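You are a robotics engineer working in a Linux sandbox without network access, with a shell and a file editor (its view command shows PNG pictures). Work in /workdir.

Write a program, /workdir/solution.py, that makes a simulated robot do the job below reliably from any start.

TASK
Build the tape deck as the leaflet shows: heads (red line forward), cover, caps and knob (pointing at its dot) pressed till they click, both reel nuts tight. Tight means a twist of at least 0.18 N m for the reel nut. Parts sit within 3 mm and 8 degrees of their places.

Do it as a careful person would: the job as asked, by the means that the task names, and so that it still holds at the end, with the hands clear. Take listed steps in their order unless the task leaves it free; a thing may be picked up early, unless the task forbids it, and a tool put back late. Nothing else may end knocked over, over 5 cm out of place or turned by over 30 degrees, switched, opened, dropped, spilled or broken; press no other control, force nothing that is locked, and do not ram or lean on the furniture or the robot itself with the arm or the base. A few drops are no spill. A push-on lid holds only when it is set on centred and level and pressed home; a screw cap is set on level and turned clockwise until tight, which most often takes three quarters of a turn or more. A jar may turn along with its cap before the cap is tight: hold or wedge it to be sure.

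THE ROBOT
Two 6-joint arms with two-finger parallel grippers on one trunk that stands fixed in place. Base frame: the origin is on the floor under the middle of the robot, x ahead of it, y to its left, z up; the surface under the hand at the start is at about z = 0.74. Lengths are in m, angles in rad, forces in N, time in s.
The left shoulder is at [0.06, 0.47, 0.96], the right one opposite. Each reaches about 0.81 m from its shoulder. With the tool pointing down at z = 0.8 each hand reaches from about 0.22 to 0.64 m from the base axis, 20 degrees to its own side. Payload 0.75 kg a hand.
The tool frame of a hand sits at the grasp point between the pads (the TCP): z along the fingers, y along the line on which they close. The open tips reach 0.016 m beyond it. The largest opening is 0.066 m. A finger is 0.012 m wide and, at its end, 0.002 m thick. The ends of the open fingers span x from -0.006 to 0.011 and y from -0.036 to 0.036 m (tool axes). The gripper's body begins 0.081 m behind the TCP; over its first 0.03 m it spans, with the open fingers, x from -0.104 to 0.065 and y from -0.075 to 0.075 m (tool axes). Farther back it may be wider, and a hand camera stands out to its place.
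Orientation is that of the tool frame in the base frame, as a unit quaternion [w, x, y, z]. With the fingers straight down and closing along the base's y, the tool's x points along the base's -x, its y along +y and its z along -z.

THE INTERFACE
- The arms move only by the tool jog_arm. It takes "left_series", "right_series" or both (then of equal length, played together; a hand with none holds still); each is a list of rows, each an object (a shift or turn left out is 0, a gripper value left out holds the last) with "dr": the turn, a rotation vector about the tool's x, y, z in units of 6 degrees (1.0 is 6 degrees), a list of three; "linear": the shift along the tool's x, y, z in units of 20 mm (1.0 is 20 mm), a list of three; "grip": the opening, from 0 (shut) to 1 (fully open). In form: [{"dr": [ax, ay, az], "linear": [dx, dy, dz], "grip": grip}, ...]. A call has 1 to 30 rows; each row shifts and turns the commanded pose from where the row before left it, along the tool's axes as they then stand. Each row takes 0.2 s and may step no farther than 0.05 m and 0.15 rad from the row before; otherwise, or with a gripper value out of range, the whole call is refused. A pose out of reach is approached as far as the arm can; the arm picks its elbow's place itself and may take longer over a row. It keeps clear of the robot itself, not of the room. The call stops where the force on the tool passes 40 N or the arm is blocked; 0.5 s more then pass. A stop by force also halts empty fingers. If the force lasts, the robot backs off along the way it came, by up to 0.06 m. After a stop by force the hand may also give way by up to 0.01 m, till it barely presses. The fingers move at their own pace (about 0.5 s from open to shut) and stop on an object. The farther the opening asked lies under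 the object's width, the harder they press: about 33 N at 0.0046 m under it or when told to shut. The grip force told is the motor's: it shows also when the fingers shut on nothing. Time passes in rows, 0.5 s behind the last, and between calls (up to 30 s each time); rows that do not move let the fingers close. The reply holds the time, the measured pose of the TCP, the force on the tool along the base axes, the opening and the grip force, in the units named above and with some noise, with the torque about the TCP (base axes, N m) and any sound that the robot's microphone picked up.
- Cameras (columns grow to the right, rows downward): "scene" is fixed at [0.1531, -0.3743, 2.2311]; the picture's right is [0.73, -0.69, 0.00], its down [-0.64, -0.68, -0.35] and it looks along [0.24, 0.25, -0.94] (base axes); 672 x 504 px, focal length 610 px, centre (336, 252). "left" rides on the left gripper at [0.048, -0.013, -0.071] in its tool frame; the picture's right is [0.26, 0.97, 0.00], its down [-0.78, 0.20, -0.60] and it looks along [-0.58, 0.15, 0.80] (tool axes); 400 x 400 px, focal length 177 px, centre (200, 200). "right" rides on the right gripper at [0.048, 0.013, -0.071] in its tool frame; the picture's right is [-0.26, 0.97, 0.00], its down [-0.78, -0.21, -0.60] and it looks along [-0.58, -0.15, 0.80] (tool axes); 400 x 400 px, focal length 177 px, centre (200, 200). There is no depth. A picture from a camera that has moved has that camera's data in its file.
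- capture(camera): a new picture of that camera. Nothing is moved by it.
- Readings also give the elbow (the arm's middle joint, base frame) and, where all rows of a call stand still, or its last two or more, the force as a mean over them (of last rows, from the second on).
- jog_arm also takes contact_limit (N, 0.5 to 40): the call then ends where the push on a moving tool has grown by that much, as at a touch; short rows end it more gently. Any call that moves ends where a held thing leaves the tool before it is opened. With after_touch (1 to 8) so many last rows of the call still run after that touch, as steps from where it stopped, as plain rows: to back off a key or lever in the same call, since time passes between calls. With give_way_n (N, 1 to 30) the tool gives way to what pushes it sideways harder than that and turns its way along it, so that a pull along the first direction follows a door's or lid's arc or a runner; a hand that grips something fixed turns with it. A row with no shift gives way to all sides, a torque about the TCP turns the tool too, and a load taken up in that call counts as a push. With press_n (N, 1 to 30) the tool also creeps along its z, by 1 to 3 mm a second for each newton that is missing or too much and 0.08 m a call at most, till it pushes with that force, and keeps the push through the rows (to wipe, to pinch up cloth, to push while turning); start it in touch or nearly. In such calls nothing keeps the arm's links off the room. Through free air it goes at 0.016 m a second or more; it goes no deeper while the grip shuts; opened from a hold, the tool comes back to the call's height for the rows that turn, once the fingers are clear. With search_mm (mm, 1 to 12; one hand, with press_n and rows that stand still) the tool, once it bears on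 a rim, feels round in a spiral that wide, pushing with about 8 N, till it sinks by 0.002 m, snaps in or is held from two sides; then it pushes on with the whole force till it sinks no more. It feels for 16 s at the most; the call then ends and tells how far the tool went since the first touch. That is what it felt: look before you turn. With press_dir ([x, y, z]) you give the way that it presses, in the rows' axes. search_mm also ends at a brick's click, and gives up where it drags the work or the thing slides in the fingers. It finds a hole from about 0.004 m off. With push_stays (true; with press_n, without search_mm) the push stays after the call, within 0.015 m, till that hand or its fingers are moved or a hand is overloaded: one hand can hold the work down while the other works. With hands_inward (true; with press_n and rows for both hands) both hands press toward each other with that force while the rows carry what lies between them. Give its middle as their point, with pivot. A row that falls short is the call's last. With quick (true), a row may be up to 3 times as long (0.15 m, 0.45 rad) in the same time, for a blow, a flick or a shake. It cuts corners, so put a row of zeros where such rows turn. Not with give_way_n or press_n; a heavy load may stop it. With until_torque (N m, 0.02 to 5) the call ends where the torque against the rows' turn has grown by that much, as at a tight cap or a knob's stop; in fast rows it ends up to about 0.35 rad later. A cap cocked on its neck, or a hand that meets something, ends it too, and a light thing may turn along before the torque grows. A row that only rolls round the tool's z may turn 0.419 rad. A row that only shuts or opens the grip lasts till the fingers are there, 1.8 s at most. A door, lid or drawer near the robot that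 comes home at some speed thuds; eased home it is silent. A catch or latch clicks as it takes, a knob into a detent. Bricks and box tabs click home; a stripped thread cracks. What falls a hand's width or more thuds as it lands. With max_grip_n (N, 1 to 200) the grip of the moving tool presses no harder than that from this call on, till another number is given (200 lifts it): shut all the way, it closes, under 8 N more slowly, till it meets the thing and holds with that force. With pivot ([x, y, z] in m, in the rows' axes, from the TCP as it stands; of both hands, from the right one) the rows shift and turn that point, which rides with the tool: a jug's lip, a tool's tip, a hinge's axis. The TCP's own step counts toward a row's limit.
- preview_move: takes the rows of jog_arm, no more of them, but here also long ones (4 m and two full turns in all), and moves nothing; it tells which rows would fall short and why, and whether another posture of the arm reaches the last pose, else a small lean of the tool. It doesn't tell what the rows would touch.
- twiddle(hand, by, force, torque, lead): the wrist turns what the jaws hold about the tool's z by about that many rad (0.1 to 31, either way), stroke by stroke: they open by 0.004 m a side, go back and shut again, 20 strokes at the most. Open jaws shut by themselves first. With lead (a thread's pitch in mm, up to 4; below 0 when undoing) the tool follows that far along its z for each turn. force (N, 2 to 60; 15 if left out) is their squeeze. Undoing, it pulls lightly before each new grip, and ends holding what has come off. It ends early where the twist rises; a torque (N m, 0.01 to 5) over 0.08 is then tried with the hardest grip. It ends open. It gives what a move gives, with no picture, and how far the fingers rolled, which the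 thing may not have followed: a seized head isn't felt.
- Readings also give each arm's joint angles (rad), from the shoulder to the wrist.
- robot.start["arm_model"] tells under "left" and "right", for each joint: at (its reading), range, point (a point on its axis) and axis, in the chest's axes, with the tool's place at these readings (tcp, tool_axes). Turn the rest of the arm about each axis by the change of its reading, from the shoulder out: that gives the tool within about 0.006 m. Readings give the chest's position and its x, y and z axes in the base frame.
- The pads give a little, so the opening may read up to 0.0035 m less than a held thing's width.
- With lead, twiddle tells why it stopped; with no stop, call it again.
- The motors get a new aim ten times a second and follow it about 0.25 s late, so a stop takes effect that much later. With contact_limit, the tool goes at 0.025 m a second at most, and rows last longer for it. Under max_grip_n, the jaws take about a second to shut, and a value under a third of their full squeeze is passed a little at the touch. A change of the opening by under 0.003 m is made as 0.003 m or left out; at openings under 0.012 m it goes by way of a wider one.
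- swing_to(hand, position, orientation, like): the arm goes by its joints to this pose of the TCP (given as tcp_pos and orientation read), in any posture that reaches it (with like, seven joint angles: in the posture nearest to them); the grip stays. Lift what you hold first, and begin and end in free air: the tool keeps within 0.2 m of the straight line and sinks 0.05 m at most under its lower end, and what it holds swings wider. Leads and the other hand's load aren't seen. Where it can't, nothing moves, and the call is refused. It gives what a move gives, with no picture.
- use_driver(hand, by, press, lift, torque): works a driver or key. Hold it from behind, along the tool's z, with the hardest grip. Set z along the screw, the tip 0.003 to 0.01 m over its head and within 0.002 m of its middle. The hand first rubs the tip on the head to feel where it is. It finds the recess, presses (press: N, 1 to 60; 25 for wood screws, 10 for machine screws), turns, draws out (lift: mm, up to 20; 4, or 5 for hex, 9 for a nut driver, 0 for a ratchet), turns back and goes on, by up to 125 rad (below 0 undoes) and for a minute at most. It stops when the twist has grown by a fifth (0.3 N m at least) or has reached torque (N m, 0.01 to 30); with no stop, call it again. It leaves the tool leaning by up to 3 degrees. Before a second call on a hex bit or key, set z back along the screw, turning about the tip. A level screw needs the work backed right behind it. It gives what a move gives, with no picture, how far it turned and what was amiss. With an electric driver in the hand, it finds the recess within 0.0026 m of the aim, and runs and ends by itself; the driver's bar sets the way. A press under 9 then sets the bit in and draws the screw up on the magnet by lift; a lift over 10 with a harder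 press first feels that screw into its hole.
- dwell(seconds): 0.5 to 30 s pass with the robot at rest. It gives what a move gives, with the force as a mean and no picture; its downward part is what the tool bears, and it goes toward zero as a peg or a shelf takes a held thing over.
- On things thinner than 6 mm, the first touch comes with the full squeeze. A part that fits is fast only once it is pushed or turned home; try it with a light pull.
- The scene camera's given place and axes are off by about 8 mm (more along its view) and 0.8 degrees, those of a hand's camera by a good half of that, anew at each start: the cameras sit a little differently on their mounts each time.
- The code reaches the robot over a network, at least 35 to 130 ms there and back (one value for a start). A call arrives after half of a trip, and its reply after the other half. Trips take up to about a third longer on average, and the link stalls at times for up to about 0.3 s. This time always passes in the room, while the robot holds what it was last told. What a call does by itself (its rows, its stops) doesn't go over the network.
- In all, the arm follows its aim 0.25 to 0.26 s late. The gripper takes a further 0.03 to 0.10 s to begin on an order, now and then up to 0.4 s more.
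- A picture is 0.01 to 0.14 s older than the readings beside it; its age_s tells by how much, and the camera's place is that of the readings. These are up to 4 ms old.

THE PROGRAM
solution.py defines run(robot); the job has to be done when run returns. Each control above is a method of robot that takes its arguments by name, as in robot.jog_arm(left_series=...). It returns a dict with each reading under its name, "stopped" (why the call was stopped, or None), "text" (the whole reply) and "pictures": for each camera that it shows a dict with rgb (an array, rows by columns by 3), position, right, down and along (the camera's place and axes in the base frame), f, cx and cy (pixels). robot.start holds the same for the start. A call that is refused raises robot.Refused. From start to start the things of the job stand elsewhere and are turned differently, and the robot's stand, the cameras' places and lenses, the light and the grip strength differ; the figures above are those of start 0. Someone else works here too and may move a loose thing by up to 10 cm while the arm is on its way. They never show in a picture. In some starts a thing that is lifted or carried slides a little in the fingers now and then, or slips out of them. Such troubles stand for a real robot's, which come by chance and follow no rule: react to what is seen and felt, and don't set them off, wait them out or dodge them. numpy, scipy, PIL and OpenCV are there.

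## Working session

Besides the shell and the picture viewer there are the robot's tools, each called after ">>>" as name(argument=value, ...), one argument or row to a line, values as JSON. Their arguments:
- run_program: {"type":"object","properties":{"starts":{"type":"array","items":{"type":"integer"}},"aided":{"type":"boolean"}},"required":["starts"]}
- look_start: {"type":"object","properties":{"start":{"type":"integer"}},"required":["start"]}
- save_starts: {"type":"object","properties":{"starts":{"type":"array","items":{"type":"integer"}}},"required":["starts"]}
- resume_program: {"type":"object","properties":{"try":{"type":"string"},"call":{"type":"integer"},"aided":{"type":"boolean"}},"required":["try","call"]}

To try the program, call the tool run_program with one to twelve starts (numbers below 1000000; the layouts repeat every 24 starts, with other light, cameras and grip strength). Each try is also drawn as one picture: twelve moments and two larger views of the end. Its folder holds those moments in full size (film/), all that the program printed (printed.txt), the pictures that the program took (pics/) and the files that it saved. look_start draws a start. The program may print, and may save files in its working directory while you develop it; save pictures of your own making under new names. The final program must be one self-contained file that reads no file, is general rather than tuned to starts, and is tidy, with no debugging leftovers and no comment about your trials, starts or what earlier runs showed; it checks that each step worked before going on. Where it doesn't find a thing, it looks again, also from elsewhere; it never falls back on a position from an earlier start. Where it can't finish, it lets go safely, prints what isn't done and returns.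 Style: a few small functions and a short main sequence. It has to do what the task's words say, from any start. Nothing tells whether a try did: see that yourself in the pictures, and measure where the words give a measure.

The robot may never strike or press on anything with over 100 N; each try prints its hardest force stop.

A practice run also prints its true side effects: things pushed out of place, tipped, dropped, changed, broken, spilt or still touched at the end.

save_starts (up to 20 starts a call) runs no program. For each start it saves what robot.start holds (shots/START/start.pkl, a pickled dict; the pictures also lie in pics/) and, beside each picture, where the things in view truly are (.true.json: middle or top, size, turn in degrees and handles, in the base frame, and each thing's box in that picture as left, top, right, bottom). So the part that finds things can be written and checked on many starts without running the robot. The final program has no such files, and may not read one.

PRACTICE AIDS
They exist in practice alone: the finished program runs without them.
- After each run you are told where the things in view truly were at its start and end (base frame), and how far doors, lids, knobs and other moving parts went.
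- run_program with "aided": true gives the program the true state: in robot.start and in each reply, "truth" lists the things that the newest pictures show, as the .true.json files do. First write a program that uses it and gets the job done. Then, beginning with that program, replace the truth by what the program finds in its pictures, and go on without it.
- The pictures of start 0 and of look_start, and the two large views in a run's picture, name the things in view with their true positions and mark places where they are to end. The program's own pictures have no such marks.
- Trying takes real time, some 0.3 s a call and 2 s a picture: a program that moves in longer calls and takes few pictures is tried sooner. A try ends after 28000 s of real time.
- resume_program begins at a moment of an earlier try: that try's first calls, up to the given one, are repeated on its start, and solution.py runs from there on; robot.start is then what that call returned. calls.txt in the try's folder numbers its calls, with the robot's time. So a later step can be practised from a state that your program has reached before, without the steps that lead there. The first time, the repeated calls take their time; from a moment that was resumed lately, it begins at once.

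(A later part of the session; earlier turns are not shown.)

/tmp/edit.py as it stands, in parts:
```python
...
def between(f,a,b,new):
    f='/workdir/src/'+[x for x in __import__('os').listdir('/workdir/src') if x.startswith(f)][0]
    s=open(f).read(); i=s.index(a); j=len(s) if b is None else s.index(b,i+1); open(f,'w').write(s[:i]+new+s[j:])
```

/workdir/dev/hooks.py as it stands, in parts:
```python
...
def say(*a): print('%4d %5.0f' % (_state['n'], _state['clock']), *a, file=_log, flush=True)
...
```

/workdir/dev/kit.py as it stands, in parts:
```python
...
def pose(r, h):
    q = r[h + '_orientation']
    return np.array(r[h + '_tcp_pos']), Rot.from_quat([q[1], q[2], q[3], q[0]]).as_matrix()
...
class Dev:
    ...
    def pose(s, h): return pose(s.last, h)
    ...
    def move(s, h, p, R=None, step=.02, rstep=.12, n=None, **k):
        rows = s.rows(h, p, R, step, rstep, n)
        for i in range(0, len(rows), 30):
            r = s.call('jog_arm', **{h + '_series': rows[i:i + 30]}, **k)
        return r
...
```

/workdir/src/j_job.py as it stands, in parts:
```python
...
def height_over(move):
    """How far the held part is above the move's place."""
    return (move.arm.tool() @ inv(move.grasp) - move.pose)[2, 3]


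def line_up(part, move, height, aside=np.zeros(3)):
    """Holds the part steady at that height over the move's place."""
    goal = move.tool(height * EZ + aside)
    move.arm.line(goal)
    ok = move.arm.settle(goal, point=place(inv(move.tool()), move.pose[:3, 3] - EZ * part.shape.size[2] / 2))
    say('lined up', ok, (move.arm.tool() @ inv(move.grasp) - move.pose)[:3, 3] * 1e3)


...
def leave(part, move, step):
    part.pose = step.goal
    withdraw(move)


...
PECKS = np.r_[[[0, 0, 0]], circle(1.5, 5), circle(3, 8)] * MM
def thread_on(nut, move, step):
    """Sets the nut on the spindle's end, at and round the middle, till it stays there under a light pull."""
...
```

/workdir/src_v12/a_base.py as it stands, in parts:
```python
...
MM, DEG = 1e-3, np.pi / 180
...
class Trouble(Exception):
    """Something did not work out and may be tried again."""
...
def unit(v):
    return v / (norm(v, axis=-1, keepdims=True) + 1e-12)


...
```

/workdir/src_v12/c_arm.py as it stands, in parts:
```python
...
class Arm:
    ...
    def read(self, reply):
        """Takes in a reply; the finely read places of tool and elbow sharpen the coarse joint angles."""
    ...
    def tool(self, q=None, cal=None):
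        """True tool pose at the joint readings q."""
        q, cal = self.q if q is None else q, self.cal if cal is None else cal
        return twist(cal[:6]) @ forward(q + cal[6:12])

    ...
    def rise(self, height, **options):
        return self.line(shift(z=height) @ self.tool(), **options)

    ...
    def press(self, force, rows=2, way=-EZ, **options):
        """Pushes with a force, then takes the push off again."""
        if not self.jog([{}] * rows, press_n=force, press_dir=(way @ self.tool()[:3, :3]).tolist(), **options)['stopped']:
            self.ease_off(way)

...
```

```bash
cd /workdir && for s in 123 124 125 126 128 129 131; do echo == $s; grep -E "=====|pecked|pulled|TROUBLE" runs/041*start$s/dev.txt | sed -n '/===== 18/,$p' | cut -c1-150 | head -40; done
```

```text
== 123
1211  2556 ===== 18 reel nut
1241  2610 pecked [0. 0. 0.] [ 0.83  1.52 -0.52] [0.8, -0.1, -0.3]
1242  2612 pulled 10.6 [-0.3, -0.1, -1.4] None
1250  2626 pecked [1.5 0.  0. ] [ 4.61 -0.47  0.8 ] [-0.8, -1.2, 1.3]
1251  2628 pulled 8.8 [-0.3, -0.6, -0.6] None
1258  2640 pecked [0.46 1.43 0.  ] [ 0.86  1.69 -0.54] [-0.9, -0.8, -1.1]
1259  2642 pulled 0.4 [-0.8, -0.6, -0.9] stopped
1371  2972 ===== 19 reel nut
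1398  3026 pecked [0. 0. 0.] [1.62 1.21 1.04] [0.8, 0.7, 3.1]
1399  3028 pulled 10.9 [0.6, 0.0, -2.6] None
1405  3038 pecked [1.5 0.  0. ] [ 2.07 -0.18 -0.65] [-0.1, -0.2, 5.4]
1406  3040 pulled 0.0 [0.9, -0.4, 2.2] stopped
== 124
 851  1764 ===== 18 reel nut
 882  1826 pecked [0. 0. 0.] [-0.06 -0.73  1.71] [-0.1, 0.4, -0.3]
 883  1827 pulled 8.0 [1.9, 1.2, -1.9] None
 891  1840 pecked [1.5 0.  0. ] [-0.18 -0.74  1.83] [-2.4, -1.5, -2.4]
 892  1842 pulled 9.3 [-0.4, -1.1, -1.9] None
 900  1855 pecked [0.46 1.43 0.  ] [-0.09 -0.79  1.78] [-0.4, -0.6, -0.1]
 901  1857 pulled 1.3 [1.4, 0.9, 0.0] stopped
1013  2176 ===== 19 reel nut
1040  2232 pecked [0. 0. 0.] [0.41 0.13 1.25] [-0.6, 0.6, 1.8]
1041  2234 pulled 0.3 [-0.8, -1.2, -1.0] stopped
== 125
1216  2714 ===== 18 reel nut
1240  2764 pecked [0. 0. 0.] [ 0.38 -0.12  0.23] [-1.4, -0.7, -1.2]
1241  2766 pulled 11.0 [2.0, 2.1, -0.4] None
1246  2775 pecked [1.5 0.  0. ] [ 0.43 -0.12  0.16] [-2.4, -0.3, -0.9]
1247  2777 pulled 10.8 [1.8, 2.4, -1.2] None
1253  2787 pecked [0.46 1.43 0.  ] [ 0.84 -0.28  0.07] [-1.4, -1.4, -0.5]
1254  2789 pulled 9.5 [0.2, 0.3, -1.4] None
1259  2798 pecked [-1.21  0.88  0.  ] [0.35 0.01 0.12] [-1.6, 0.0, -1.3]
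1260  2800 pulled 10.0 [1.3, 1.1, -1.5] None
1266  2810 pecked [-1.21 -0.88  0.  ] [-0.08  0.08  0.09] [-0.2, 0.4, -1.1]
1267  2813 pulled 9.6 [0.4, 0.7, -0.9] None
1274  2825 pecked [ 0.46 -1.43  0.  ] [0.07 0.07 0.06] [-0.2, -0.2, -0.1]
1275  2827 pulled 11.6 [2.7, 2.7, -1.0] None
1279  2834 pecked [3. 0. 0.] [ 3.45 -0.77  1.79] [-1.5, -1.1, 0.8]
1280  2836 pulled 9.9 [0.6, -0.3, -0.9] None
1285  2845 pecked [2.12 2.12 0.  ] [3.91 3.43 1.94] [-1.3, -0.3, 0.9]
1286  2847 pulled 10.5 [1.4, 1.5, -1.3] None
1293  2859 pecked [0. 3. 0.] [1.85 2.75 1.73] [-0.4, -2.0, 1.0]
1294  2861 pulled 9.7 [1.4, 2.3, -0.8] None
1302  2875 pecked [-2.12  2.12  0.  ] [1.   2.77 1.52] [-0.8, 0.0, 0.3]
1303  2878 pulled 8.5 [0.3, -0.1, -2.1] None
1309  2888 pecked [-3.  0.  0.] [-0.04  0.18  0.28] [0.9, 0.2, -1.7]
1310  2890 pulled 9.0 [0.3, -0.5, -2.1] None
1316  2900 pecked [-2.12 -2.12  0.  ] [-0.5   0.24  0.27] [-0.3, -0.6, -1.6]
1317  2902 pulled 13.3 [3.1, 3.6, -1.2] None
1323  2913 pecked [-0. -3.  0.] [ 1.97 -2.57  1.74] [-0.9, -0.4, 0.7]
1324  2915 pulled 10.9 [0.7, 1.3, -1.0] None
1332  2929 pecked [ 2.12 -2.12  0.  ] [ 4.58 -2.63  1.86] [-1.1, -1.2, 0.4]
1333  2931 pulled 10.9 [0.9, 1.4, -1.8] None
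1342  2949 TROUBLE it does not take the thread
1377  3026 pecked [0. 0. 0.] [-0.2   0.11  1.16] [0.0, -1.1, -2.5]
1378  3028 pulled 8.5 [-0.5, 0.3, -1.5] None
1383  3037 pecked [1.5 0.  0. ] [ 3.72 -0.32  2.65] [-1.5, -0.7, 0.8]
1384  3039 pulled 9.2 [0.8, 1.7, -1.9] None
1390  3049 pecked [0.46 1.43 0.  ] [ 0.53 -0.15  0.96] [-1.5, -0.8, -1.5]
1391  3051 pulled 11.2 [-0.4, 0.2, -1.0] None
1399  3065 pecked [-1.21  0.88  0.  ] [0.14 0.02 1.2 ] [-0.2, 0.3, -1.2]
1400  3067 pulled 0.1 [2.0, 1.4, -3.5] stopped
1534  3434 ===== 19 reel nut
1564  3497 pecked [0. 0. 0.] [0.35 0.   0.94] [-0.3, 0.5, 2.1]
== 126
 792  1736 ===== 18 reel nut
 815  1783 pecked [0. 0. 0.] [0.56 0.21 0.99] [-0.6, -0.1, 0.5]
 816  1785 pulled 8.7 [1.4, -0.1, -2.3] None
 824  1798 pecked [1.5 0.  0. ] [4.51 2.9  2.74] [-0.6, -1.2, 1.3]
 825  1800 pulled 9.7 [0.2, 1.0, -1.4] None
 829  1806 pecked [0.46 1.43 0.  ] [5.15 4.19 2.7 ] [-0.6, -0.5, 1.2]
 830  1808 pulled 8.6 [-0.2, -0.1, -2.2] None
 836  1820 pecked [-1.21  0.88  0.  ] [-0.94 -0.41  1.4 ] [-2.2, -2.7, -1.0]
 837  1822 pulled 10.0 [0.9, 1.1, -1.6] None
 845  1836 pecked [-1.21 -0.88  0.  ] [-0.79 -0.05  1.19] [-0.8, 0.3, -0.5]
 846  1838 pulled 9.9 [0.5, 0.5, -1.7] None
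 852  1848 pecked [ 0.46 -1.43  0.  ] [-0.    0.11  1.01] [-0.2, -0.2, -0.7]
 853  1849 pulled 0.2 [-0.8, -1.5, -4.2] stopped
 956  2150 ===== 19 reel nut
 979  2194 pecked [0. 0. 0.] [0.23 0.05 1.62] [-0.6, -0.2, 3.5]
 980  2196 pulled 10.5 [0.4, 1.3, -0.1] None
 985  2204 pecked [1.5 0.  0. ] [0.68 0.37 1.68] [-1.3, 0.0, 3.8]
 986  2206 pulled 10.4 [0.1, 0.6, -2.0] None
 994  2220 pecked [0.46 1.43 0.  ] [1.17 2.82 3.29] [0.9, 0.2, 3.6]
 995  2222 pulled 10.5 [-0.8, -0.1, -1.9] None
1000  2230 pecked [-1.21  0.88  0.  ] [0.68 0.84 1.71] [-1.1, 0.8, 2.2]
1001  2232 pulled 10.4 [0.4, 0.5, -1.7] None
1006  2240 pecked [-1.21 -0.88  0.  ] [0.54 0.17 1.85] [-0.4, 0.5, 3.8]
1007  2242 pulled 10.9 [0.3, 0.4, -1.4] None
1011  2248 pecked [ 0.46 -1.43  0.  ] [ 0.38 -0.26  1.64] [0.4, 0.5, 2.7]
1012  2250 pulled 11.2 [-0.1, -0.2, -1.7] None
1018  2260 pecked [3. 0. 0.] [4.37 0.32 3.27] [-1.1, 1.1, 3.3]
1019  2262 pulled 11.5 [0.3, -0.1, -1.3] None
1025  2272 pecked [2.12 2.12 0.  ] [2.77 2.   3.22] [0.4, 1.0, 4.5]
1026  2274 pulled 10.4 [0.2, 0.6, -1.7] None
1031  2282 pecked [0. 3. 0.] [0.48 0.71 1.69] [1.2, 1.0, -1.6]
1032  2283 pulled 2.3 [0.5, -0.1, 0.2] stopped
== 128
1013  2232 ===== 18 reel nut
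1042  2291 pecked [0. 0. 0.] [ 1.44 -0.03  1.02] [0.2, 1.0, 2.6]
1043  2293 pulled 9.7 [-0.8, 0.3, -1.3] None
1050  2305 pecked [1.5 0.  0. ] [ 2.52 -0.02  1.02] [-0.2, -0.1, 2.5]
1051  2307 pulled 2.0 [1.8, 1.5, 0.1] stopped
1161  2634 ===== 19 reel nut
1189  2684 pecked [0. 0. 0.] [2.29 2.41 2.  ] [0.1, -0.2, 1.0]
1190  2686 pulled 9.3 [0.3, 0.3, -1.7] None
1198  2700 pecked [1.5 0.  0. ] [2.75 0.47 2.11] [-0.4, -0.7, 0.6]
1199  2701 pulled -0.3 [-0.9, -1.8, -0.6] stopped
== 129
1207  2614 ===== 18 reel nut
1232  2663 pecked [0. 0. 0.] [ 1.26 -0.26  0.87] [2.2, 1.4, 4.2]
1233  2665 pulled -0.0 [2.8, 2.5, 4.2] stopped
1335  2968 ===== 19 reel nut
1360  3020 pecked [0. 0. 0.] [ 0.27 -0.11  1.04] [-1.1, -0.4, 2.3]
1361  3022 pulled 9.9 [1.0, 0.7, -0.8] None
1369  3036 pecked [1.5 0.  0. ] [ 0.62 -0.28  1.38] [-0.7, -0.6, -3.0]
1370  3038 pulled 9.3 [0.2, 1.5, -1.1] None
1378  3052 pecked [0.46 1.43 0.  ] [ 0.28 -0.08  0.84] [-1.1, -0.4, 2.8]
1379  3054 pulled 12.1 [1.8, 0.9, -0.5] None
1384  3062 pecked [-1.21  0.88  0.  ] [0.13 0.27 0.96] [-1.5, 0.1, 1.8]
1385  3064 pulled 11.6 [0.4, 0.5, -0.5] None
1393  3077 pecked [-1.21 -0.88  0.  ] [0.3  0.09 0.98] [0.1, -0.3, 1.9]
1394  3079 pulled 11.2 [1.2, 0.3, -1.9] None
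1399  3087 pecked [ 0.46 -1.43  0.  ] [0.13 0.28 0.86] [0.0, 0.0, 2.1]
1400  3089 pulled 9.7 [1.2, 0.5, -1.4] None
1406  3099 pecked [3. 0. 0.] [4.67 0.66 2.65] [0.6, 0.7, 2.1]
1407  3101 pulled 10.8 [1.1, 0.1, -1.2] None
1415  3115 pecked [2.12 2.12 0.  ] [1.58 3.14 2.78] [-0.6, -1.3, 0.7]
1416  3117 pulled 9.8 [0.3, 0.0, -1.8] None
1423  3128 pecked [0. 3. 0.] [1.12 4.36 2.57] [-0.1, -0.7, 2.3]
1424  3130 pulled 10.5 [0.6, 0.1, -1.2] None
1432  3143 pecked [-2.12  2.12  0.  ] [-1.27  3.03  2.51] [-1.1, 0.4, 2.8]
1433  3145 pulled 9.6 [-0.1, 0.2, -0.7] None
1438  3153 pecked [-3.  0.  0.] [-1.59  1.01  2.41] [0.1, -0.6, 3.3]
1439  3155 pulled 10.1 [0.0, -1.0, -1.5] None
1444  3163 pecked [-2.12 -2.12  0.  ] [-0.03 -0.1   0.8 ] [-0.2, 0.3, 2.3]
1445  3165 pulled 10.1 [0.0, 0.6, -2.2] None
1452  3176 pecked [-0. -3.  0.] [ 0.95 -2.41  2.54] [-0.3, 0.4, 2.2]
1453  3178 pulled 10.2 [0.3, 0.1, -1.7] None
1458  3186 pecked [ 2.12 -2.12  0.  ] [ 3.6  -0.03  2.33] [-1.1, -0.2, 1.2]
1459  3188 pulled 10.7 [0.3, -0.4, -1.5] None
1467  3203 TROUBLE it does not take the thread
1500  3267 pecked [0. 0. 0.] [ 0.25 -0.21  0.09] [-0.8, -0.2, 1.9]
1501  3269 pulled 10.6 [-0.1, 0.3, -0.3] None
1509  3283 pecked [1.5 0.  0. ] [ 0.58 -0.7   0.24] [-0.9, -0.1, -3.1]
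1510  3284 pulled 10.1 [-0.3, -0.2, -1.6] None
1516  3294 pecked [0.46 1.43 0.  ] [1.23 2.02 1.69] [-0.8, -0.7, 2.7]
1517  3296 pulled 9.9 [1.3, 0.7, -0.9] None
1524  3308 pecked [-1.21  0.88  0.  ] [0.08 1.64 1.49] [0.7, 0.8, 2.8]
== 131
1088  2396 ===== 18 reel nut
1113  2450 pecked [0. 0. 0.] [ 0.95 -0.71  1.78] [-4.1, -0.1, 3.5]
1114  2452 pulled 7.4 [-0.8, -0.7, -2.9] None
1120  2463 pecked [1.5 0.  0. ] [ 2.36 -0.13  2.03] [-3.1, -1.6, 1.7]
1121  2465 pulled 0.8 [0.6, 0.1, -0.1] stopped
1233  2794 ===== 19 reel nut
1257  2839 pecked [0. 0. 0.] [0.32 0.05 1.75] [-1.0, 0.5, -2.7]
1258  2841 pulled 9.2 [-0.2, -1.2, -1.5] None
1264  2851 pecked [1.5 0.  0. ] [ 0.83 -0.37  1.47] [-2.1, -0.3, 0.7]
1265  2853 pulled 8.5 [-0.5, -0.1, -2.0] None
1272  2864 pecked [0.46 1.43 0.  ] [2.26 2.21 3.33] [-0.6, 0.8, 1.3]
1273  2866 pulled 8.5 [0.4, -0.5, -1.3] None
1278  2875 pecked [-1.21  0.88  0.  ] [0.44 0.15 1.53] [-0.3, -0.7, 1.2]
1279  2877 pulled 11.5 [1.2, 0.0, -0.4] None
1286  2888 pecked [-1.21 -0.88  0.  ] [ 0.33 -0.09  1.56] [-1.5, 0.8, 4.0]
1287  2890 pulled 11.7 [1.2, 1.0, -1.3] None
1294  2902 pecked [ 0.46 -1.43  0.  ] [ 0.53 -0.19  1.66] [-1.4, 0.1, 2.0]
1295  2904 pulled 11.1 [2.7, 0.8, -1.3] None
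1301  2914 pecked [3. 0. 0.] [3.95 0.18 3.41] [-1.8, -0.8, 0.8]
1302  2916 pulled 9.6 [-0.1, -0.4, -0.4] None
1307  2924 pecked [2.12 2.12 0.  ] [3.4  3.13 3.16] [-2.2, 0.4, 0.8]
1308  2926 pulled 11.3 [-0.6, -0.4, -1.6] None
1314  2937 pecked [0. 3. 0.] [2.   4.24 3.11] [-1.1, -0.5, 1.1]
1315  2939 pulled 9.7 [1.6, 0.0, -0.8] None
1322  2950 pecked [-2.12  2.12  0.  ] [-0.56  3.02  3.16] [-0.4, 0.0, 0.9]
1323  2952 pulled 8.7 [0.0, 0.4, -1.8] None
1328  2960 pecked [-3.  0.  0.] [0.07 0.38 1.7 ] [-1.4, 0.8, 1.5]
1329  2962 pulled 11.4 [0.8, 0.4, -1.1] None
1337  2976 pecked [-2.12 -2.12  0.  ] [0.25 0.33 1.56] [-1.1, 0.1, 3.6]
1338  2978 pulled 9.6 [0.1, -0.1, -1.8] None
1346  2992 pecked [-0. -3.  0.] [ 2.12 -2.23  3.09] [-1.4, -1.3, 2.8]
1347  2993 pulled 9.6 [-0.5, -0.1, -0.8] None
1353  3003 pecked [ 2.12 -2.12  0.  ] [ 3.79 -0.98  3.35] [-1.2, -0.8, 1.5]
1354  3005 pulled 10.0 [-0.3, 0.0, -1.3] None
1362  3020 TROUBLE it does not take the thread
1391  3075 pecked [0. 0. 0.] [ 0.49 -0.14 -0.15] [-1.8, -0.6, 2.0]
1392  3077 pulled 11.5 [1.5, 0.8, -0.3] None
1399  3089 pecked [1.5 0.  0. ] [ 0.82 -0.21 -0.11] [-1.0, -0.2, 2.6]
1400  3091 pulled 10.5 [2.7, 0.6, 0.0] None
1408  3104 pecked [0.46 1.43 0.  ] [1.87 2.72 1.31] [-0.8, -0.2, 1.4]
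```

```bash
cd /workdir && export OMP_NUM_THREADS=1 OPENBLAS_NUM_THREADS=1; free -m; cat src/d_calib.py; python3 dev/sum.py 41
```

```text
               total        used        free      shared  buff/cache   available
Mem:            3984         406        3435          13         400        3578
Swap:              0           0           0

# ---------------------------------------------------------------- pictures and calibration

def sample(image, uv):
    """Bilinear look-up; zero outside the picture."""
    flat = np.float32(uv).reshape(-1, uv.shape[-2], 2)
    values = cv2.remap(image, flat, None, cv2.INTER_LINEAR)
    return values.reshape(uv.shape[:-1] + image.shape[2:])


class Picture:
    """A hand camera's picture, with the arm's state when it was taken."""

    def __init__(self, arm, data):
        self.arm, self.q, self.width = arm, arm.q.copy(), arm.width
        self.raw, self.focal = np.uint8(data['rgb']), data['f']
        self.centre, self.layers = np.array([data['cx'], data['cy']]) - .5, {}
        self.update()

    @property
    def rgb(self):
        return np.float32(self.raw)

    def update(self):
        """Takes the camera's pose from the arm's calibration, and marks what the fingers leave in view."""
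        self.camera = self.arm.tool(self.q) @ self.arm.mount()
        self.view, self.up = inv(self.camera), EZ
        self.free = np.ones(self.raw.shape[:2], np.float32)
        for finger in finger_points(self.width):
            uv = self.pixels(place(inv(self.arm.mount()), finger))
            cv2.fillConvexPoly(self.free, cv2.convexHull(np.int32(np.clip(uv, -3000, 3000))), 0)
        self.free = cv2.erode(self.free, np.ones((5, 5)), borderValue=0)

    def from_hand(self):
        """Makes the tool's frame the one in which the picture is used."""
        self.camera, self.view, self.up = self.arm.mount(), inv(self.arm.mount()), self.arm.tool(self.q)[2, :3]
        return self

    def pixels(self, points):
        return points[..., :2] / np.maximum(points[..., 2:], .004) * self.focal + self.centre

    def project(self, points):
        return self.pixels(place(self.view, points))


def strokes(corners, count):
    """Points along the given line pieces, with a second point a little further along each."""
    t = np.linspace(.03, .97, count)[:, None]
    return (np.concatenate([a + t * (b - a) for a, b in corners]),
            np.concatenate([a + t * (b - a) + MM * unit(b - a) for a, b in corners]))


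PLATE_CORNERS = np.array([[1, 1, 0], [1, -1, 0], [-1, -1, 0], [-1, 1, 0]]) * np.r_[PLATE, 0]
PLATE_EDGES = strokes(np.stack([PLATE_CORNERS, np.roll(PLATE_CORNERS, -1, 0)], 1), 50)
FINGER_LINES = np.array([[(-13.5, 36.5, -15), (-3.5, 33.7, 12.5)], [(-.5, 33.2, 15.8), (6.5, 33, 15.2)],
                         [(6.8, 38.7, 15.5), (10, 45.3, 0)]]) * MM
FINGER_EDGES = strokes([*FINGER_LINES[:, ::-1], *(FINGER_LINES * [1, -1, 1])], 8)


def find_steps(picture, image, free, view, edges, reach):
    """Where the image steps from bright to dark across the projected edges (dark lies left of their way)."""
    points = place(view, edges[0])
    uv = picture.pixels(points)
    along = unit(picture.pixels(place(view, edges[1])) - uv)
    normal = along[:, ::-1] * [1, -1]
    s = np.arange(-reach - 2, reach + 2.01, .5)
    probes = uv[:, None] + s[:, None] * normal[:, None]
    profile = np.mean([sample(image, probes + k * along[:, None]) for k in (-1, 0, 1)], 0)
    seen = sample(free, probes) > .99
    step = (profile[:, :-4] - profile[:, 4:]) * seen[:, :-4] * seen[:, 4:]
    strong = step * (profile[:, :-4] > 1.4 * profile[:, 4:]) * np.exp(-.5 * (s[2:-2] / reach) ** 2)
    best = np.clip(strong.argmax(1), 2, step.shape[1] - 3)
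    peak = np.take_along_axis(step, best[:, None] + np.arange(-2, 3), 1)
    weight = np.maximum(peak - .5 * peak.max(1, keepdims=True), 1e-9)
    offset = s[best + 2] + .5 * weight @ np.arange(-2, 3) / weight.sum(1)
    seen = seen[:, len(s) // 2 - 4] & seen[:, len(s) // 2 + 4] & (points[:, 2] > .02)
    return seen & (peak[:, 2] > 25) & (strong.max(1) > 10), uv + offset[:, None] * normal, normal, seen


def edge_evidence(picture, image, free, view_of, edges, cal, reach):
    """Normal equations that a picture's edges give for the calibration, and the share of edges that fit."""
    view = view_of(cal)
    good, found, normal, seen = find_steps(picture, image, free, view, edges, reach)
    error, J = slopes(lambda x: ((picture.pixels(place(twist(x) @ view, edges[0][good])) - found[good])
                                 * normal[good]).sum(1), np.zeros(6))
    scale = max(.5, reach / 4)
    weight = 1 / (scale ** 2 + error ** 2)
    H, g = J.T @ (J * weight[:, None]), J.T @ (weight * error)
    wobble = inv(np.eye(6) + H * np.repeat([.15 * MM, .001], 3) ** 2)
    K = slopes(lambda c: untwist(view_of(c) @ inv(view)), cal)[1]
    return K.T @ wobble @ H @ K, K.T @ wobble @ g, (abs(error) < 1).sum() / max(seen.sum(), 20)


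def calibrate(arm, pictures, prior, reaches, with_fingers=False):
    """Fits the arm's calibration to the plate's edges (and the fingers'); returns how well the worst picture fits."""
    mean, information = prior[0], inv(prior[1])
    sources = [(p, p.rgb.min(2), p.free, lambda c, p=p: inv(arm.tool(p.q, c) @ arm.mount(c)), PLATE_EDGES) for p in pictures]
    if with_fingers:
        brightest = np.max([p.rgb.mean(2) for p in pictures], 0)
        sources.append((pictures[0], brightest, np.ones_like(brightest), lambda c: inv(arm.mount(c)), FINGER_EDGES))
    for reach in reaches:
        H, g, fits = zip(*[edge_evidence(*source, arm.cal, reach) for source in sources])
        arm.doubt = inv(information + sum(H))
        arm.cal = arm.cal - arm.doubt @ (sum(g) + information @ (arm.cal - mean))
    for p in pictures:
        p.update()
    return min(fits)


def spot_deck(picture):
    """Shift of the white plate with its dark head block from where the calibration has it."""
    cell = 5 * MM
    x, y = np.meshgrid(np.arange(-90, 91) * cell, np.arange(-110, 111) * cell, indexing='ij')
    uv = picture.project(np.stack([x, y, 0 * x], -1))
    blue, seen = sample(picture.rgb.min(2), uv), sample(picture.free, uv)
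    white = (np.clip(blue / np.percentile(blue[seen > .5], 95), .3, .7) - .5) * seen
    x, y = x[55:-55, 70:-70], y[55:-55, 70:-70]
    pattern = np.where((abs(x) < PLATE[0]) & (abs(y) < PLATE[1]), 1., -1.5)
    pattern[(abs(x + .068) < .02) & (abs(y - .012) < .058)] = -3
    score = cv2.filter2D(np.float32(white), -1, np.float32(pattern), borderType=cv2.BORDER_CONSTANT)
    return np.r_[(np.unravel_index(score.argmax(), score.shape) - np.array([90, 110])) * cell, 0]


def find_deck(arm, room):
    """Finds the deck from high above; returns the picture and the calibration that was assumed before."""
    for side, ahead in ((0, 0), (0, -.08), (.12, 0), (-.12, 0), (0, .08)):
        middle = arm.shoulder - arm.cal[:3]
        arm.travel(arm.aim_camera(np.array([ahead, side, 0]), .42, room), room)
        picture = arm.snap()
        arm.guess_deck(middle + spot_deck(picture))
        prior = arm.cal, arm.doubt
        if calibrate(arm, [picture], prior, (20, 16, 12, 8, 5, 3, 3)) > .6:
            return picture, prior
        arm.guess_deck(middle)
    raise Trouble('the deck is not to be seen')


def plate_colour(pictures):
    """The white plate's colour relative to its green: the cast of light and camera."""
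    points = np.stack(grid(np.linspace(0, .12, 8), np.linspace(-.14, .14, 12), [0]), -1)
    colours = np.concatenate([sample(p.rgb, p.project(points))[sample(p.free, p.project(points)) > .9] for p in pictures])
    return np.median(colours / (colours[:, 1:2] + 1), 0)


def learn_arm(arm, room):
    """Looks at the deck with the wrist in many postures, to learn the arm's errors and where the deck is."""
    first, prior = find_deck(arm, room)
    pictures = [first]
    outward = np.arctan2(*-arm.cal[1::-1])
    for heading, distance, x in ((2.6, .34, 0), (1.7, .3, -.04), (.8, .26, 0), (0, .3, 0), (-.8, .26, -.04), (-1.7, .3, 0), (-2.6, .24, -.04)):
        target = np.array([x, -.04 * arm.side, 0])
        arm.travel(arm.aim_camera(target, distance, room, heading=outward + heading * arm.side), room)
        pictures.append(arm.snap())
        calibrate(arm, pictures[-1:], (arm.cal, arm.doubt), (20, 12, 6))
        calibrate(arm, pictures, prior, (6, 4, 3))
    if calibrate(arm, pictures, prior, (12, 8, 5, 3, 2, 2), with_fingers=True) < .5:
        raise Trouble(f'the {arm.name} camera does not agree with its arm')
    arm.white = plate_colour(pictures)
    return pictures

120 
121 
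122 
123  0:249s seek seek m m | 2:351s m m push m !the right hand has met somethi m | 3:221s m m push | 6:142s m m slid | 8:312s m | 9:113s m push | 18:416s m slid t 
124  0:148s m slid m | 1:145s m m slid | 2:191s seek m m | 7:133s m !it has slipped out of the fing m 
125  1:393s m m slid !it has slipped out of the fing seek m m m | 4:204s m !it has slipped out of the fing m | 6:207s seek m m | 8:385s !there is no way to get at it seek seek seek m | 11:108s m !no free way m | 15:147s m !it has slipped out of the fing seek m | 18:720s m !it does not take the thread m t t | 19:659s m !it does not take the thread m t 
126  0:140s m slid m | 4:121s m push | 19:472s m t 
127 
128  5:148s seek m | 6:135s m m slid | 11:114s m !it has slipped out of the fing m | 14:133s m !it has slipped out of the fing m | 15:141s m !it has slipped out of the fing seek m | 17:215s seek m seek m 
129  3:746s m push m m slid push m m slid push m slid push m m slid | 4:123s m push | 6:230s seek m !it has slipped out of the fing m m | 18:354s m slid t | 19:858s m !it does not take the thread m !it does not take the thread m t 
130 
131  1:222s seek m m | 2:174s m m push | 3:247s m m push m | 4:276s m slid !no place for the knob m slid slid m slid m | 7:120s m !it has slipped out of the fing m | 8:190s drag drag drag m | 19:718s m !it does not take the thread m t 
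```

```bash
cd /workdir && cat > /tmp/e.py <<'EOF'
exec(open('/workdir/dev/edit.py').read())
between('j_', 'def thread_on', 'def watch', '''def thread_on(nut, move, step):
    """Sets the nut on the spindle's end, first well off centre, then round the middle till it sinks lower or is held fast."""
    arm, move.pose[2, 3], heights = move.arm, step.goal[2, 3], []
    for aside in np.r_[[7 * MM * unit(move.tool()[:3, 1] * [1, 1, 0])], PECKS]:
        line_up(nut, move, 7 * MM, aside)
        arm.press(5, 6)
        heights.append(height_over(move))
        say('pecked', aside * 1e3, (arm.tool() @ inv(move.grasp) - move.pose)[:3, 3] * 1e3, arm.reply[arm.name + '_force'])
        if heights[-1] < max(heights) - 1.25 * MM:
            return leave(nut, move, step)
        arm.rise(12 * MM, contact_limit=10)
        say('pulled', '%.1f' % ((height_over(move) - heights[-1]) * 1e3), arm.reply[arm.name + '_force'], arm.reply['stopped'] and 'stopped')
        if height_over(move) < heights[-1] + 2.5 * MM:
            return leave(nut, move, step)
    raise Trouble('it does not take the thread')


''')
EOF
python3 /tmp/e.py; cat dev/edit.py; grep -n "def thread_on" -A22 src/j_job.py; dev/st.sh 41 129 3 'orient|identify' 200
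```

```text
def sub(f,a,b,n=1):
    f='/workdir/src/'+[x for x in __import__('os').listdir('/workdir/src') if x.startswith(f)][0]
    s=open(f).read(); assert s.count(a)>=1,(f,a); open(f,'w').write(s.replace(a,b) if n==0 else s.replace(a,b,n))
def between(f,a,b,new):
    f='/workdir/src/'+[x for x in __import__('os').listdir('/workdir/src') if x.startswith(f)][0]
    s=open(f).read(); i=s.index(a); j=len(s) if b is None else s.index(b,i+1); open(f,'w').write(s[:i]+new+s[j:])
291:def thread_on(nut, move, step):
292-    """Sets the nut on the spindle's end, first well off centre, then round the middle till it sinks lower or is held fast."""
293-    arm, move.pose[2, 3], heights = move.arm, step.goal[2, 3], []
294-    for aside in np.r_[[7 * MM * unit(move.tool()[:3, 1] * [1, 1, 0])], PECKS]:
295-        line_up(nut, move, 7 * MM, aside)
296-        arm.press(5, 6)
297-        heights.append(height_over(move))
298-        say('pecked', aside * 1e3, (arm.tool() @ inv(move.grasp) - move.pose)[:3, 3] * 1e3, arm.reply[arm.name + '_force'])
299-        if heights[-1] < max(heights) - 1.25 * MM:
300-            return leave(nut, move, step)
301-        arm.rise(12 * MM, contact_limit=10)
302-        say('pulled', '%.1f' % ((height_over(move) - heights[-1]) * 1e3), arm.reply[arm.name + '_force'], arm.reply['stopped'] and 'stopped')
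303-        if height_over(move) < heights[-1] + 2.5 * MM:
304-            return leave(nut, move, step)
305-    raise Trouble('it does not take the thread')
306-
307-
308-def watch(bench, reel, move):
309-    """Where the other arm sees the lower mouth of the held reel's bore."""
310-    holder, watcher = move.arm, bench.other(move.arm)
311-    expected, room = holder.tool() @ inv(move.grasp), bench.room(reel, holder.outlines())
312-    outward, pictures = np.arctan2(*(expected[:3, 3] - watcher.cal[:3])[1::-1]), []
313-    watcher.grip(OPEN)
 269 590 ===== 3 cover
 279 616 inspected cover [-89.08 527.5 -57.] -> cover [-88.63 527.52 -57.] up [0. 0. 1.] score 1.20
 279 616 move left tool z [-0.18 0.62 -0.77] x [-0.22 0.73 0.64] way [0. 0. 1.] cost 1.8
 281 621 hover cover score 1.69 moved [-0.14 0.96 0.]
 286 629 at grasp, miss in tool [-0.05 0.67 -0.96 -1.19 -1.33 -0.83]
 287 631 gripped 46.0 of 48.0 miss in tool [-0.38 1.03 -0.55 -0.43 -0.86 -3.24]
 289 632 gauge 1.43 was 1.34 shift [-0.41 0.02 -0.62] turn [0. 1.03 -0.] w 46.0
 289 632 next True [-68. 12. 15.] up [0. 0. 1.] tool z [-0. -0.64 -0.77] cost 1.2
 291 639 gauge 1.28 was 1.15 shift [-0.73 0.02 -0.15] turn [0. 0.27 -0.] w 46.0
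 295 646 lined up True [-0.28 -0.7 34.21]
 296 653 searched False [2.94 -4.63 4.07] sank
 298 658 pressed False [3.83 -9.67 2.88] [-1.9, 1.2, 1.3]
 306 676 examined cover [2.42 -1.03 8.33 0. 0. -2.54] score 0.98
 308 682 deck 1.00 [-0.01 -0.19 -0. -0. 0. 0.81]
 317 704 pushed home False [-1.12 -0.75 -3.56] [-0.9, -0.6, 2.5]
 323 712 examined cover [2.99 -1.24 7.81 0. 0. -2.98] score 1.16
 325 718 deck 1.00 [0.16 0.5 -0. -0. 0. 0.87]
 325 718 move right tool z [0. 0. -1.] x [-0.05 -1. -0.] way [0. 0. 1.] cost 1.1
 327 726 hover cover score 1.58 moved [0.49 -2.77 0.]
 335 739 at grasp, miss in tool [-0.09 1.16 1.24 -4.08 2.37 -4.61]
 336 741 gripped 46.0 of 48.0 miss in tool [-0.48 1.24 1.7 -1.68 4.13 -3.63]
 338 743 gauge 1.34 was 0.63 shift [1.02 0.05 1.7] turn [0. -6.27 0.] w 46.0
 338 743 next True [-68. 12. 15.] up [0. 0. 1.] tool z [0. 0. -1.] cost 0.1
 340 744 gauge 1.30 was 0.72 shift [0.96 0.05 1.72] turn [0. -6.23 0.] w 46.0
 342 748 lined up True [0.65 0.01 34.33]
 343 757 searched False [0.48 7.49 7.05] sank
 345 762 pressed False [2.98 8.31 -3.84] [0.3, -1.1, -0.5]
 352 771 examined cover [0.58 4.36 7.31 0. 0. 1.15] score 1.10
 354 778 deck 1.00 [0. 0.22 -0. -0. 0. 0.78]
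 362 798 inspected cover [-68. 12. 17.5] -> cover [-66.49 17.6 17.5] up [0. 0. 1.] score 0.84
 362 798 move right tool z [-0. 0.17 -0.98] x [-0.03 0.98 0.17] way [0. 0. 1.] cost 0.2
 364 801 hover cover score 1.38 moved [-1.22 -0.63 0.]
 372 815 at grasp, miss in tool [0.03 0.36 -0.95 -4.05 -2.67 -7.07]
 373 816 gripped 44.9 of 48.0 miss in tool [-0.12 0.33 -0.82 -4.14 -3.51 -6.11]
 375 818 gauge 1.20 was 0.81 shift [0.34 -0.06 -6.24] turn [0. -4.87 0.] SLID w 44.9
 375 818 next True [-68. 12. 15.] up [0. 0. 1.] tool z [0. 0.26 -0.97] cost 0.1
 377 820 gauge 1.20 was 1.17 shift [-0.11 -0.06 -0.01] turn [0. 0.08 -0.] w 44.9
 382 829 lined up True [0.15 -0.52 35.71]
 384 849 searched False [-1.89 2.3 10.29] sank
 386 854 pressed False [-0.89 2.94 8.23] [0.0, -0.6, 0.4]
 393 869 examined cover [-2.49 2.11 10.83 0. 0. 0.77] score 1.22
 395 873 deck 1.00 [-0.28 0.12 -0. -0. 0. 0.26]
 404 893 pushed home False [-4.8 1.96 -2.65] [-1.7, -1.2, 3.3]
 411 908 examined cover [-1.12 3.36 11.36 0. 0. 0.83] score 1.30
 413 914 deck 1.00 [-0.06 0.54 -0. -0. 0. 1.]
 413 914 move right tool z [0. -0. -1.] x [-0.01 1. -0.] way [0. 0. 1.] cost 1.1
 415 917 hover cover score 1.56 moved [-0.11 -1.33 0.]
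 422 929 at grasp, miss in tool [0.44 -0.37 0.47 2.78 0.59 -2.77]
 423 930 gripped 46.0 of 48.0 miss in tool [-0.02 -0.52 1.42 1.89 0.88 -2.76]
 425 932 gauge 1.18 was 0.84 shift [-0.31 -0.05 1.03] turn [-0. 0.16 0.] w 46.0
 425 932 next True [-68. 12. 15.] up [0. 0. 1.] tool z [-0. -0. -1.] cost 0.1
 427 934 gauge 1.17 was 0.82 shift [-0.31 -0.03 1.02] turn [-0. 0.29 0.] w 46.0
 429 937 lined up True [-0.24 -0.29 34.36]
 430 946 searched False [0.43 5.04 6.4] sank
 432 951 pressed False [2.36 6.79 -2.1] [-0.3, 1.0, 1.3]
 439 964 examined cover [-0.13 4.98 7.35 0. 0. 1.13] score 1.09
 441 970 deck 1.00 [0.63 0.62 -0. -0. 0. 1.75]
 449 991 inspected cover [-68. 12. 17.5] -> cover [-66.33 17.87 17.5] up [0. 0. 1.] score 0.88
 449 991 move right tool z [-0. 0.17 -0.98] x [-0.02 0.98 0.17] way [0. 0. 1.] cost 0.2
 451 995 hover cover score 1.37 moved [-0.77 -0.52 0.]
 456 1003 at grasp, miss in tool [0.1 -1.96 1.34 6.24 0.94 0.55]
 457 1005 gripped 44.9 of 48.0 miss in tool [-1.28 -0.91 1.42 4.21 -4.12 -1.5]
 459 1006 gauge 0.97 was 0.79 shift [-0.11 -0.09 0.07] turn [0. 2.05 -0.] w 44.9
 459 1006 next True [-68. 12. 15.] up [0. 0. 1.] tool z [0. 0.17 -0.98] cost 0.1
 461 1008 gauge 1.18 was 0.79 shift [-0.54 -0.33 -6.48] turn [0. -4.7 0.] SLID w 44.9
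 461 1008 next True [-68. 12. 15.] up [0. 0. 1.] tool z [0. 0.25 -0.97] cost 0.1
 463 1010 gauge 1.21 was 1.20 shift [-0.03 -0.01 -0.09] turn [0. -0.06 -0.] w 44.9
 469 1021 lined up False [1.03 0.99 36.03]
 470 1029 searched False [1.35 7.25 5.13] sank
 472 1034 pressed False [3.65 8.98 -2.16] [-0.6, -0.4, 4.0]
 479 1047 examined cover [0.53 2.77 7.26 0. 0. 4.42] score 0.77
 481 1053 deck 1.00 [-0.79 0.65 0. 0. -0. -0.34]
 490 1075 pushed home False [-0.56 -0.42 -3.13] [-0.3, -0.1, 2.7]
 496 1083 examined cover [0.69 5.89 5.62 0. 0. 1.91] score 1.06
 498 1090 deck 1.00 [-0.18 -0.14 -0. -0. 0. 1.25]
 506 1110 inspected cover [-67.47 14.77 24.76] -> cover [-66.55 20.19 17.5] up [0. 0. 1.] score 0.86
 506 1110 move right tool z [-0. 0.17 -0.98] x [-0.02 0.98 0.17] way [0. 0. 1.] cost 0.2
 508 1114 hover cover score 1.41 moved [-0.34 -0.05 0.]
 513 1122 at grasp, miss in tool [0.34 0.09 -0.57 2. -2.22 -2.39]
 514 1124 gripped 44.9 of 48.0 miss in tool [0.75 -0.04 0.11 1.45 1.61 0.1]
 516 1125 gauge 1.32 was 0.81 shift [0.31 -0.4 -6.24] turn [0. -5.05 0.] SLID w 44.9
 516 1125 next True [-68. 12. 15.] up [0. 0. 1.] tool z [0. 0.26 -0.97] cost 0.1
 518 1127 gauge 1.31 was 1.32 shift [-0. -0. -0.08] turn [0. -0.05 0.] w 44.9
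 521 1132 lined up True [-0.16 0.47 36.08]
 523 1152 searched False [-0.9 1.45 10.48] sank
 525 1157 pressed False [2.24 2.94 2.67] [0.1, 0.1, 0.3]
 532 1172 examined cover [0. 1.69 11. 0. 0. -0.03] score 1.17
 541 1192 pushed home False [0.03 -0.49 -2.27] [-1.4, 0.2, 2.3]
 547 1200 examined cover [0.02 1.71 11.25 0. 0. 0.25] score 1.52
 547 1200 move right tool z [-0. 0.34 -0.94] x [-0. 0.94 0.34] way [0. 0. 1.] cost 1.0
 549 1206 hover cover score 1.60 moved [0.24 -1.62 0.]
 557 1219 at grasp, miss in tool [0.33 -1.44 1.54 1.21 3.48 -3.55]
 558 1221 gripped 45.8 of 48.0 miss in tool [-0.05 -0.98 1.97 0.58 2.34 -2.54]
 560 1222 gauge 1.42 was 1.20 shift [0.1 -0.05 0.86] turn [0. 0.31 0.] w 45.8
 560 1222 next True [-68. 12. 15.] up [0. 0. 1.] tool z [0. 0.34 -0.94] cost 0.2
 562 1224 gauge 1.41 was 1.12 shift [0.2 -0.04 0.98] turn [0. 0.25 0.] w 45.8
 566 1231 lined up True [-0.43 0.71 35.48]
 567 1240 searched False [0.92 7.68 5.94] sank
 569 1245 pressed False [2.93 9.46 -2.28] [-1.9, -0.4, 2.7]
 576 1260 examined cover [0.6 4.49 7.38 0. 0. 3.91] score 0.92
 578 1265 deck 1.00 [0.06 0.62 -0. -0. 0. 1.09]
 586 1285 inspected cover [-68. 12. 17.5] -> cover [-67.5 21.15 17.5] up [0. 0. 1.] score 0.84
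 586 1285 move right tool z [-0. 0.17 -0.98] x [-0. 0.98 0.17] way [0. 0. 1.] cost 0.2
 588 1289 hover cover score 1.37 moved [0.1 -1.01 0.]
 592 1295 at grasp, miss in tool [-1.62 -2.17 1.69 12.83 -9.93 -0.92]
 593 1297 gripped 44.9 of 48.0 miss in tool [-1.09 -0.05 1.25 4.84 -2.63 -2.23]
 595 1299 gauge 1.06 was 0.74 shift [-0.41 -0.11 -6.35] turn [0. -4.04 0.] SLID w 44.9
 595 1299 next True [-68. 12. 15.] up [0. 0. 1.] tool z [0. 0.24 -0.97] cost 0.1
 597 1300 gauge 1.09 was 1.04 shift [0.02 -0.13 -0.05] turn [-0. -0.14 -0.] w 44.9
 600 1306 lined up True [0.65 0.08 35.99]
 601 1316 searched False [1.48 -1.5 2.72] sank
 603 1321 pressed False [2.28 0.35 -3.41] [-0.8, -0.3, 1.6]
 610 1336 examined cover [0.64 0.39 0.84 0. 0. -0.27] score 1.31
```

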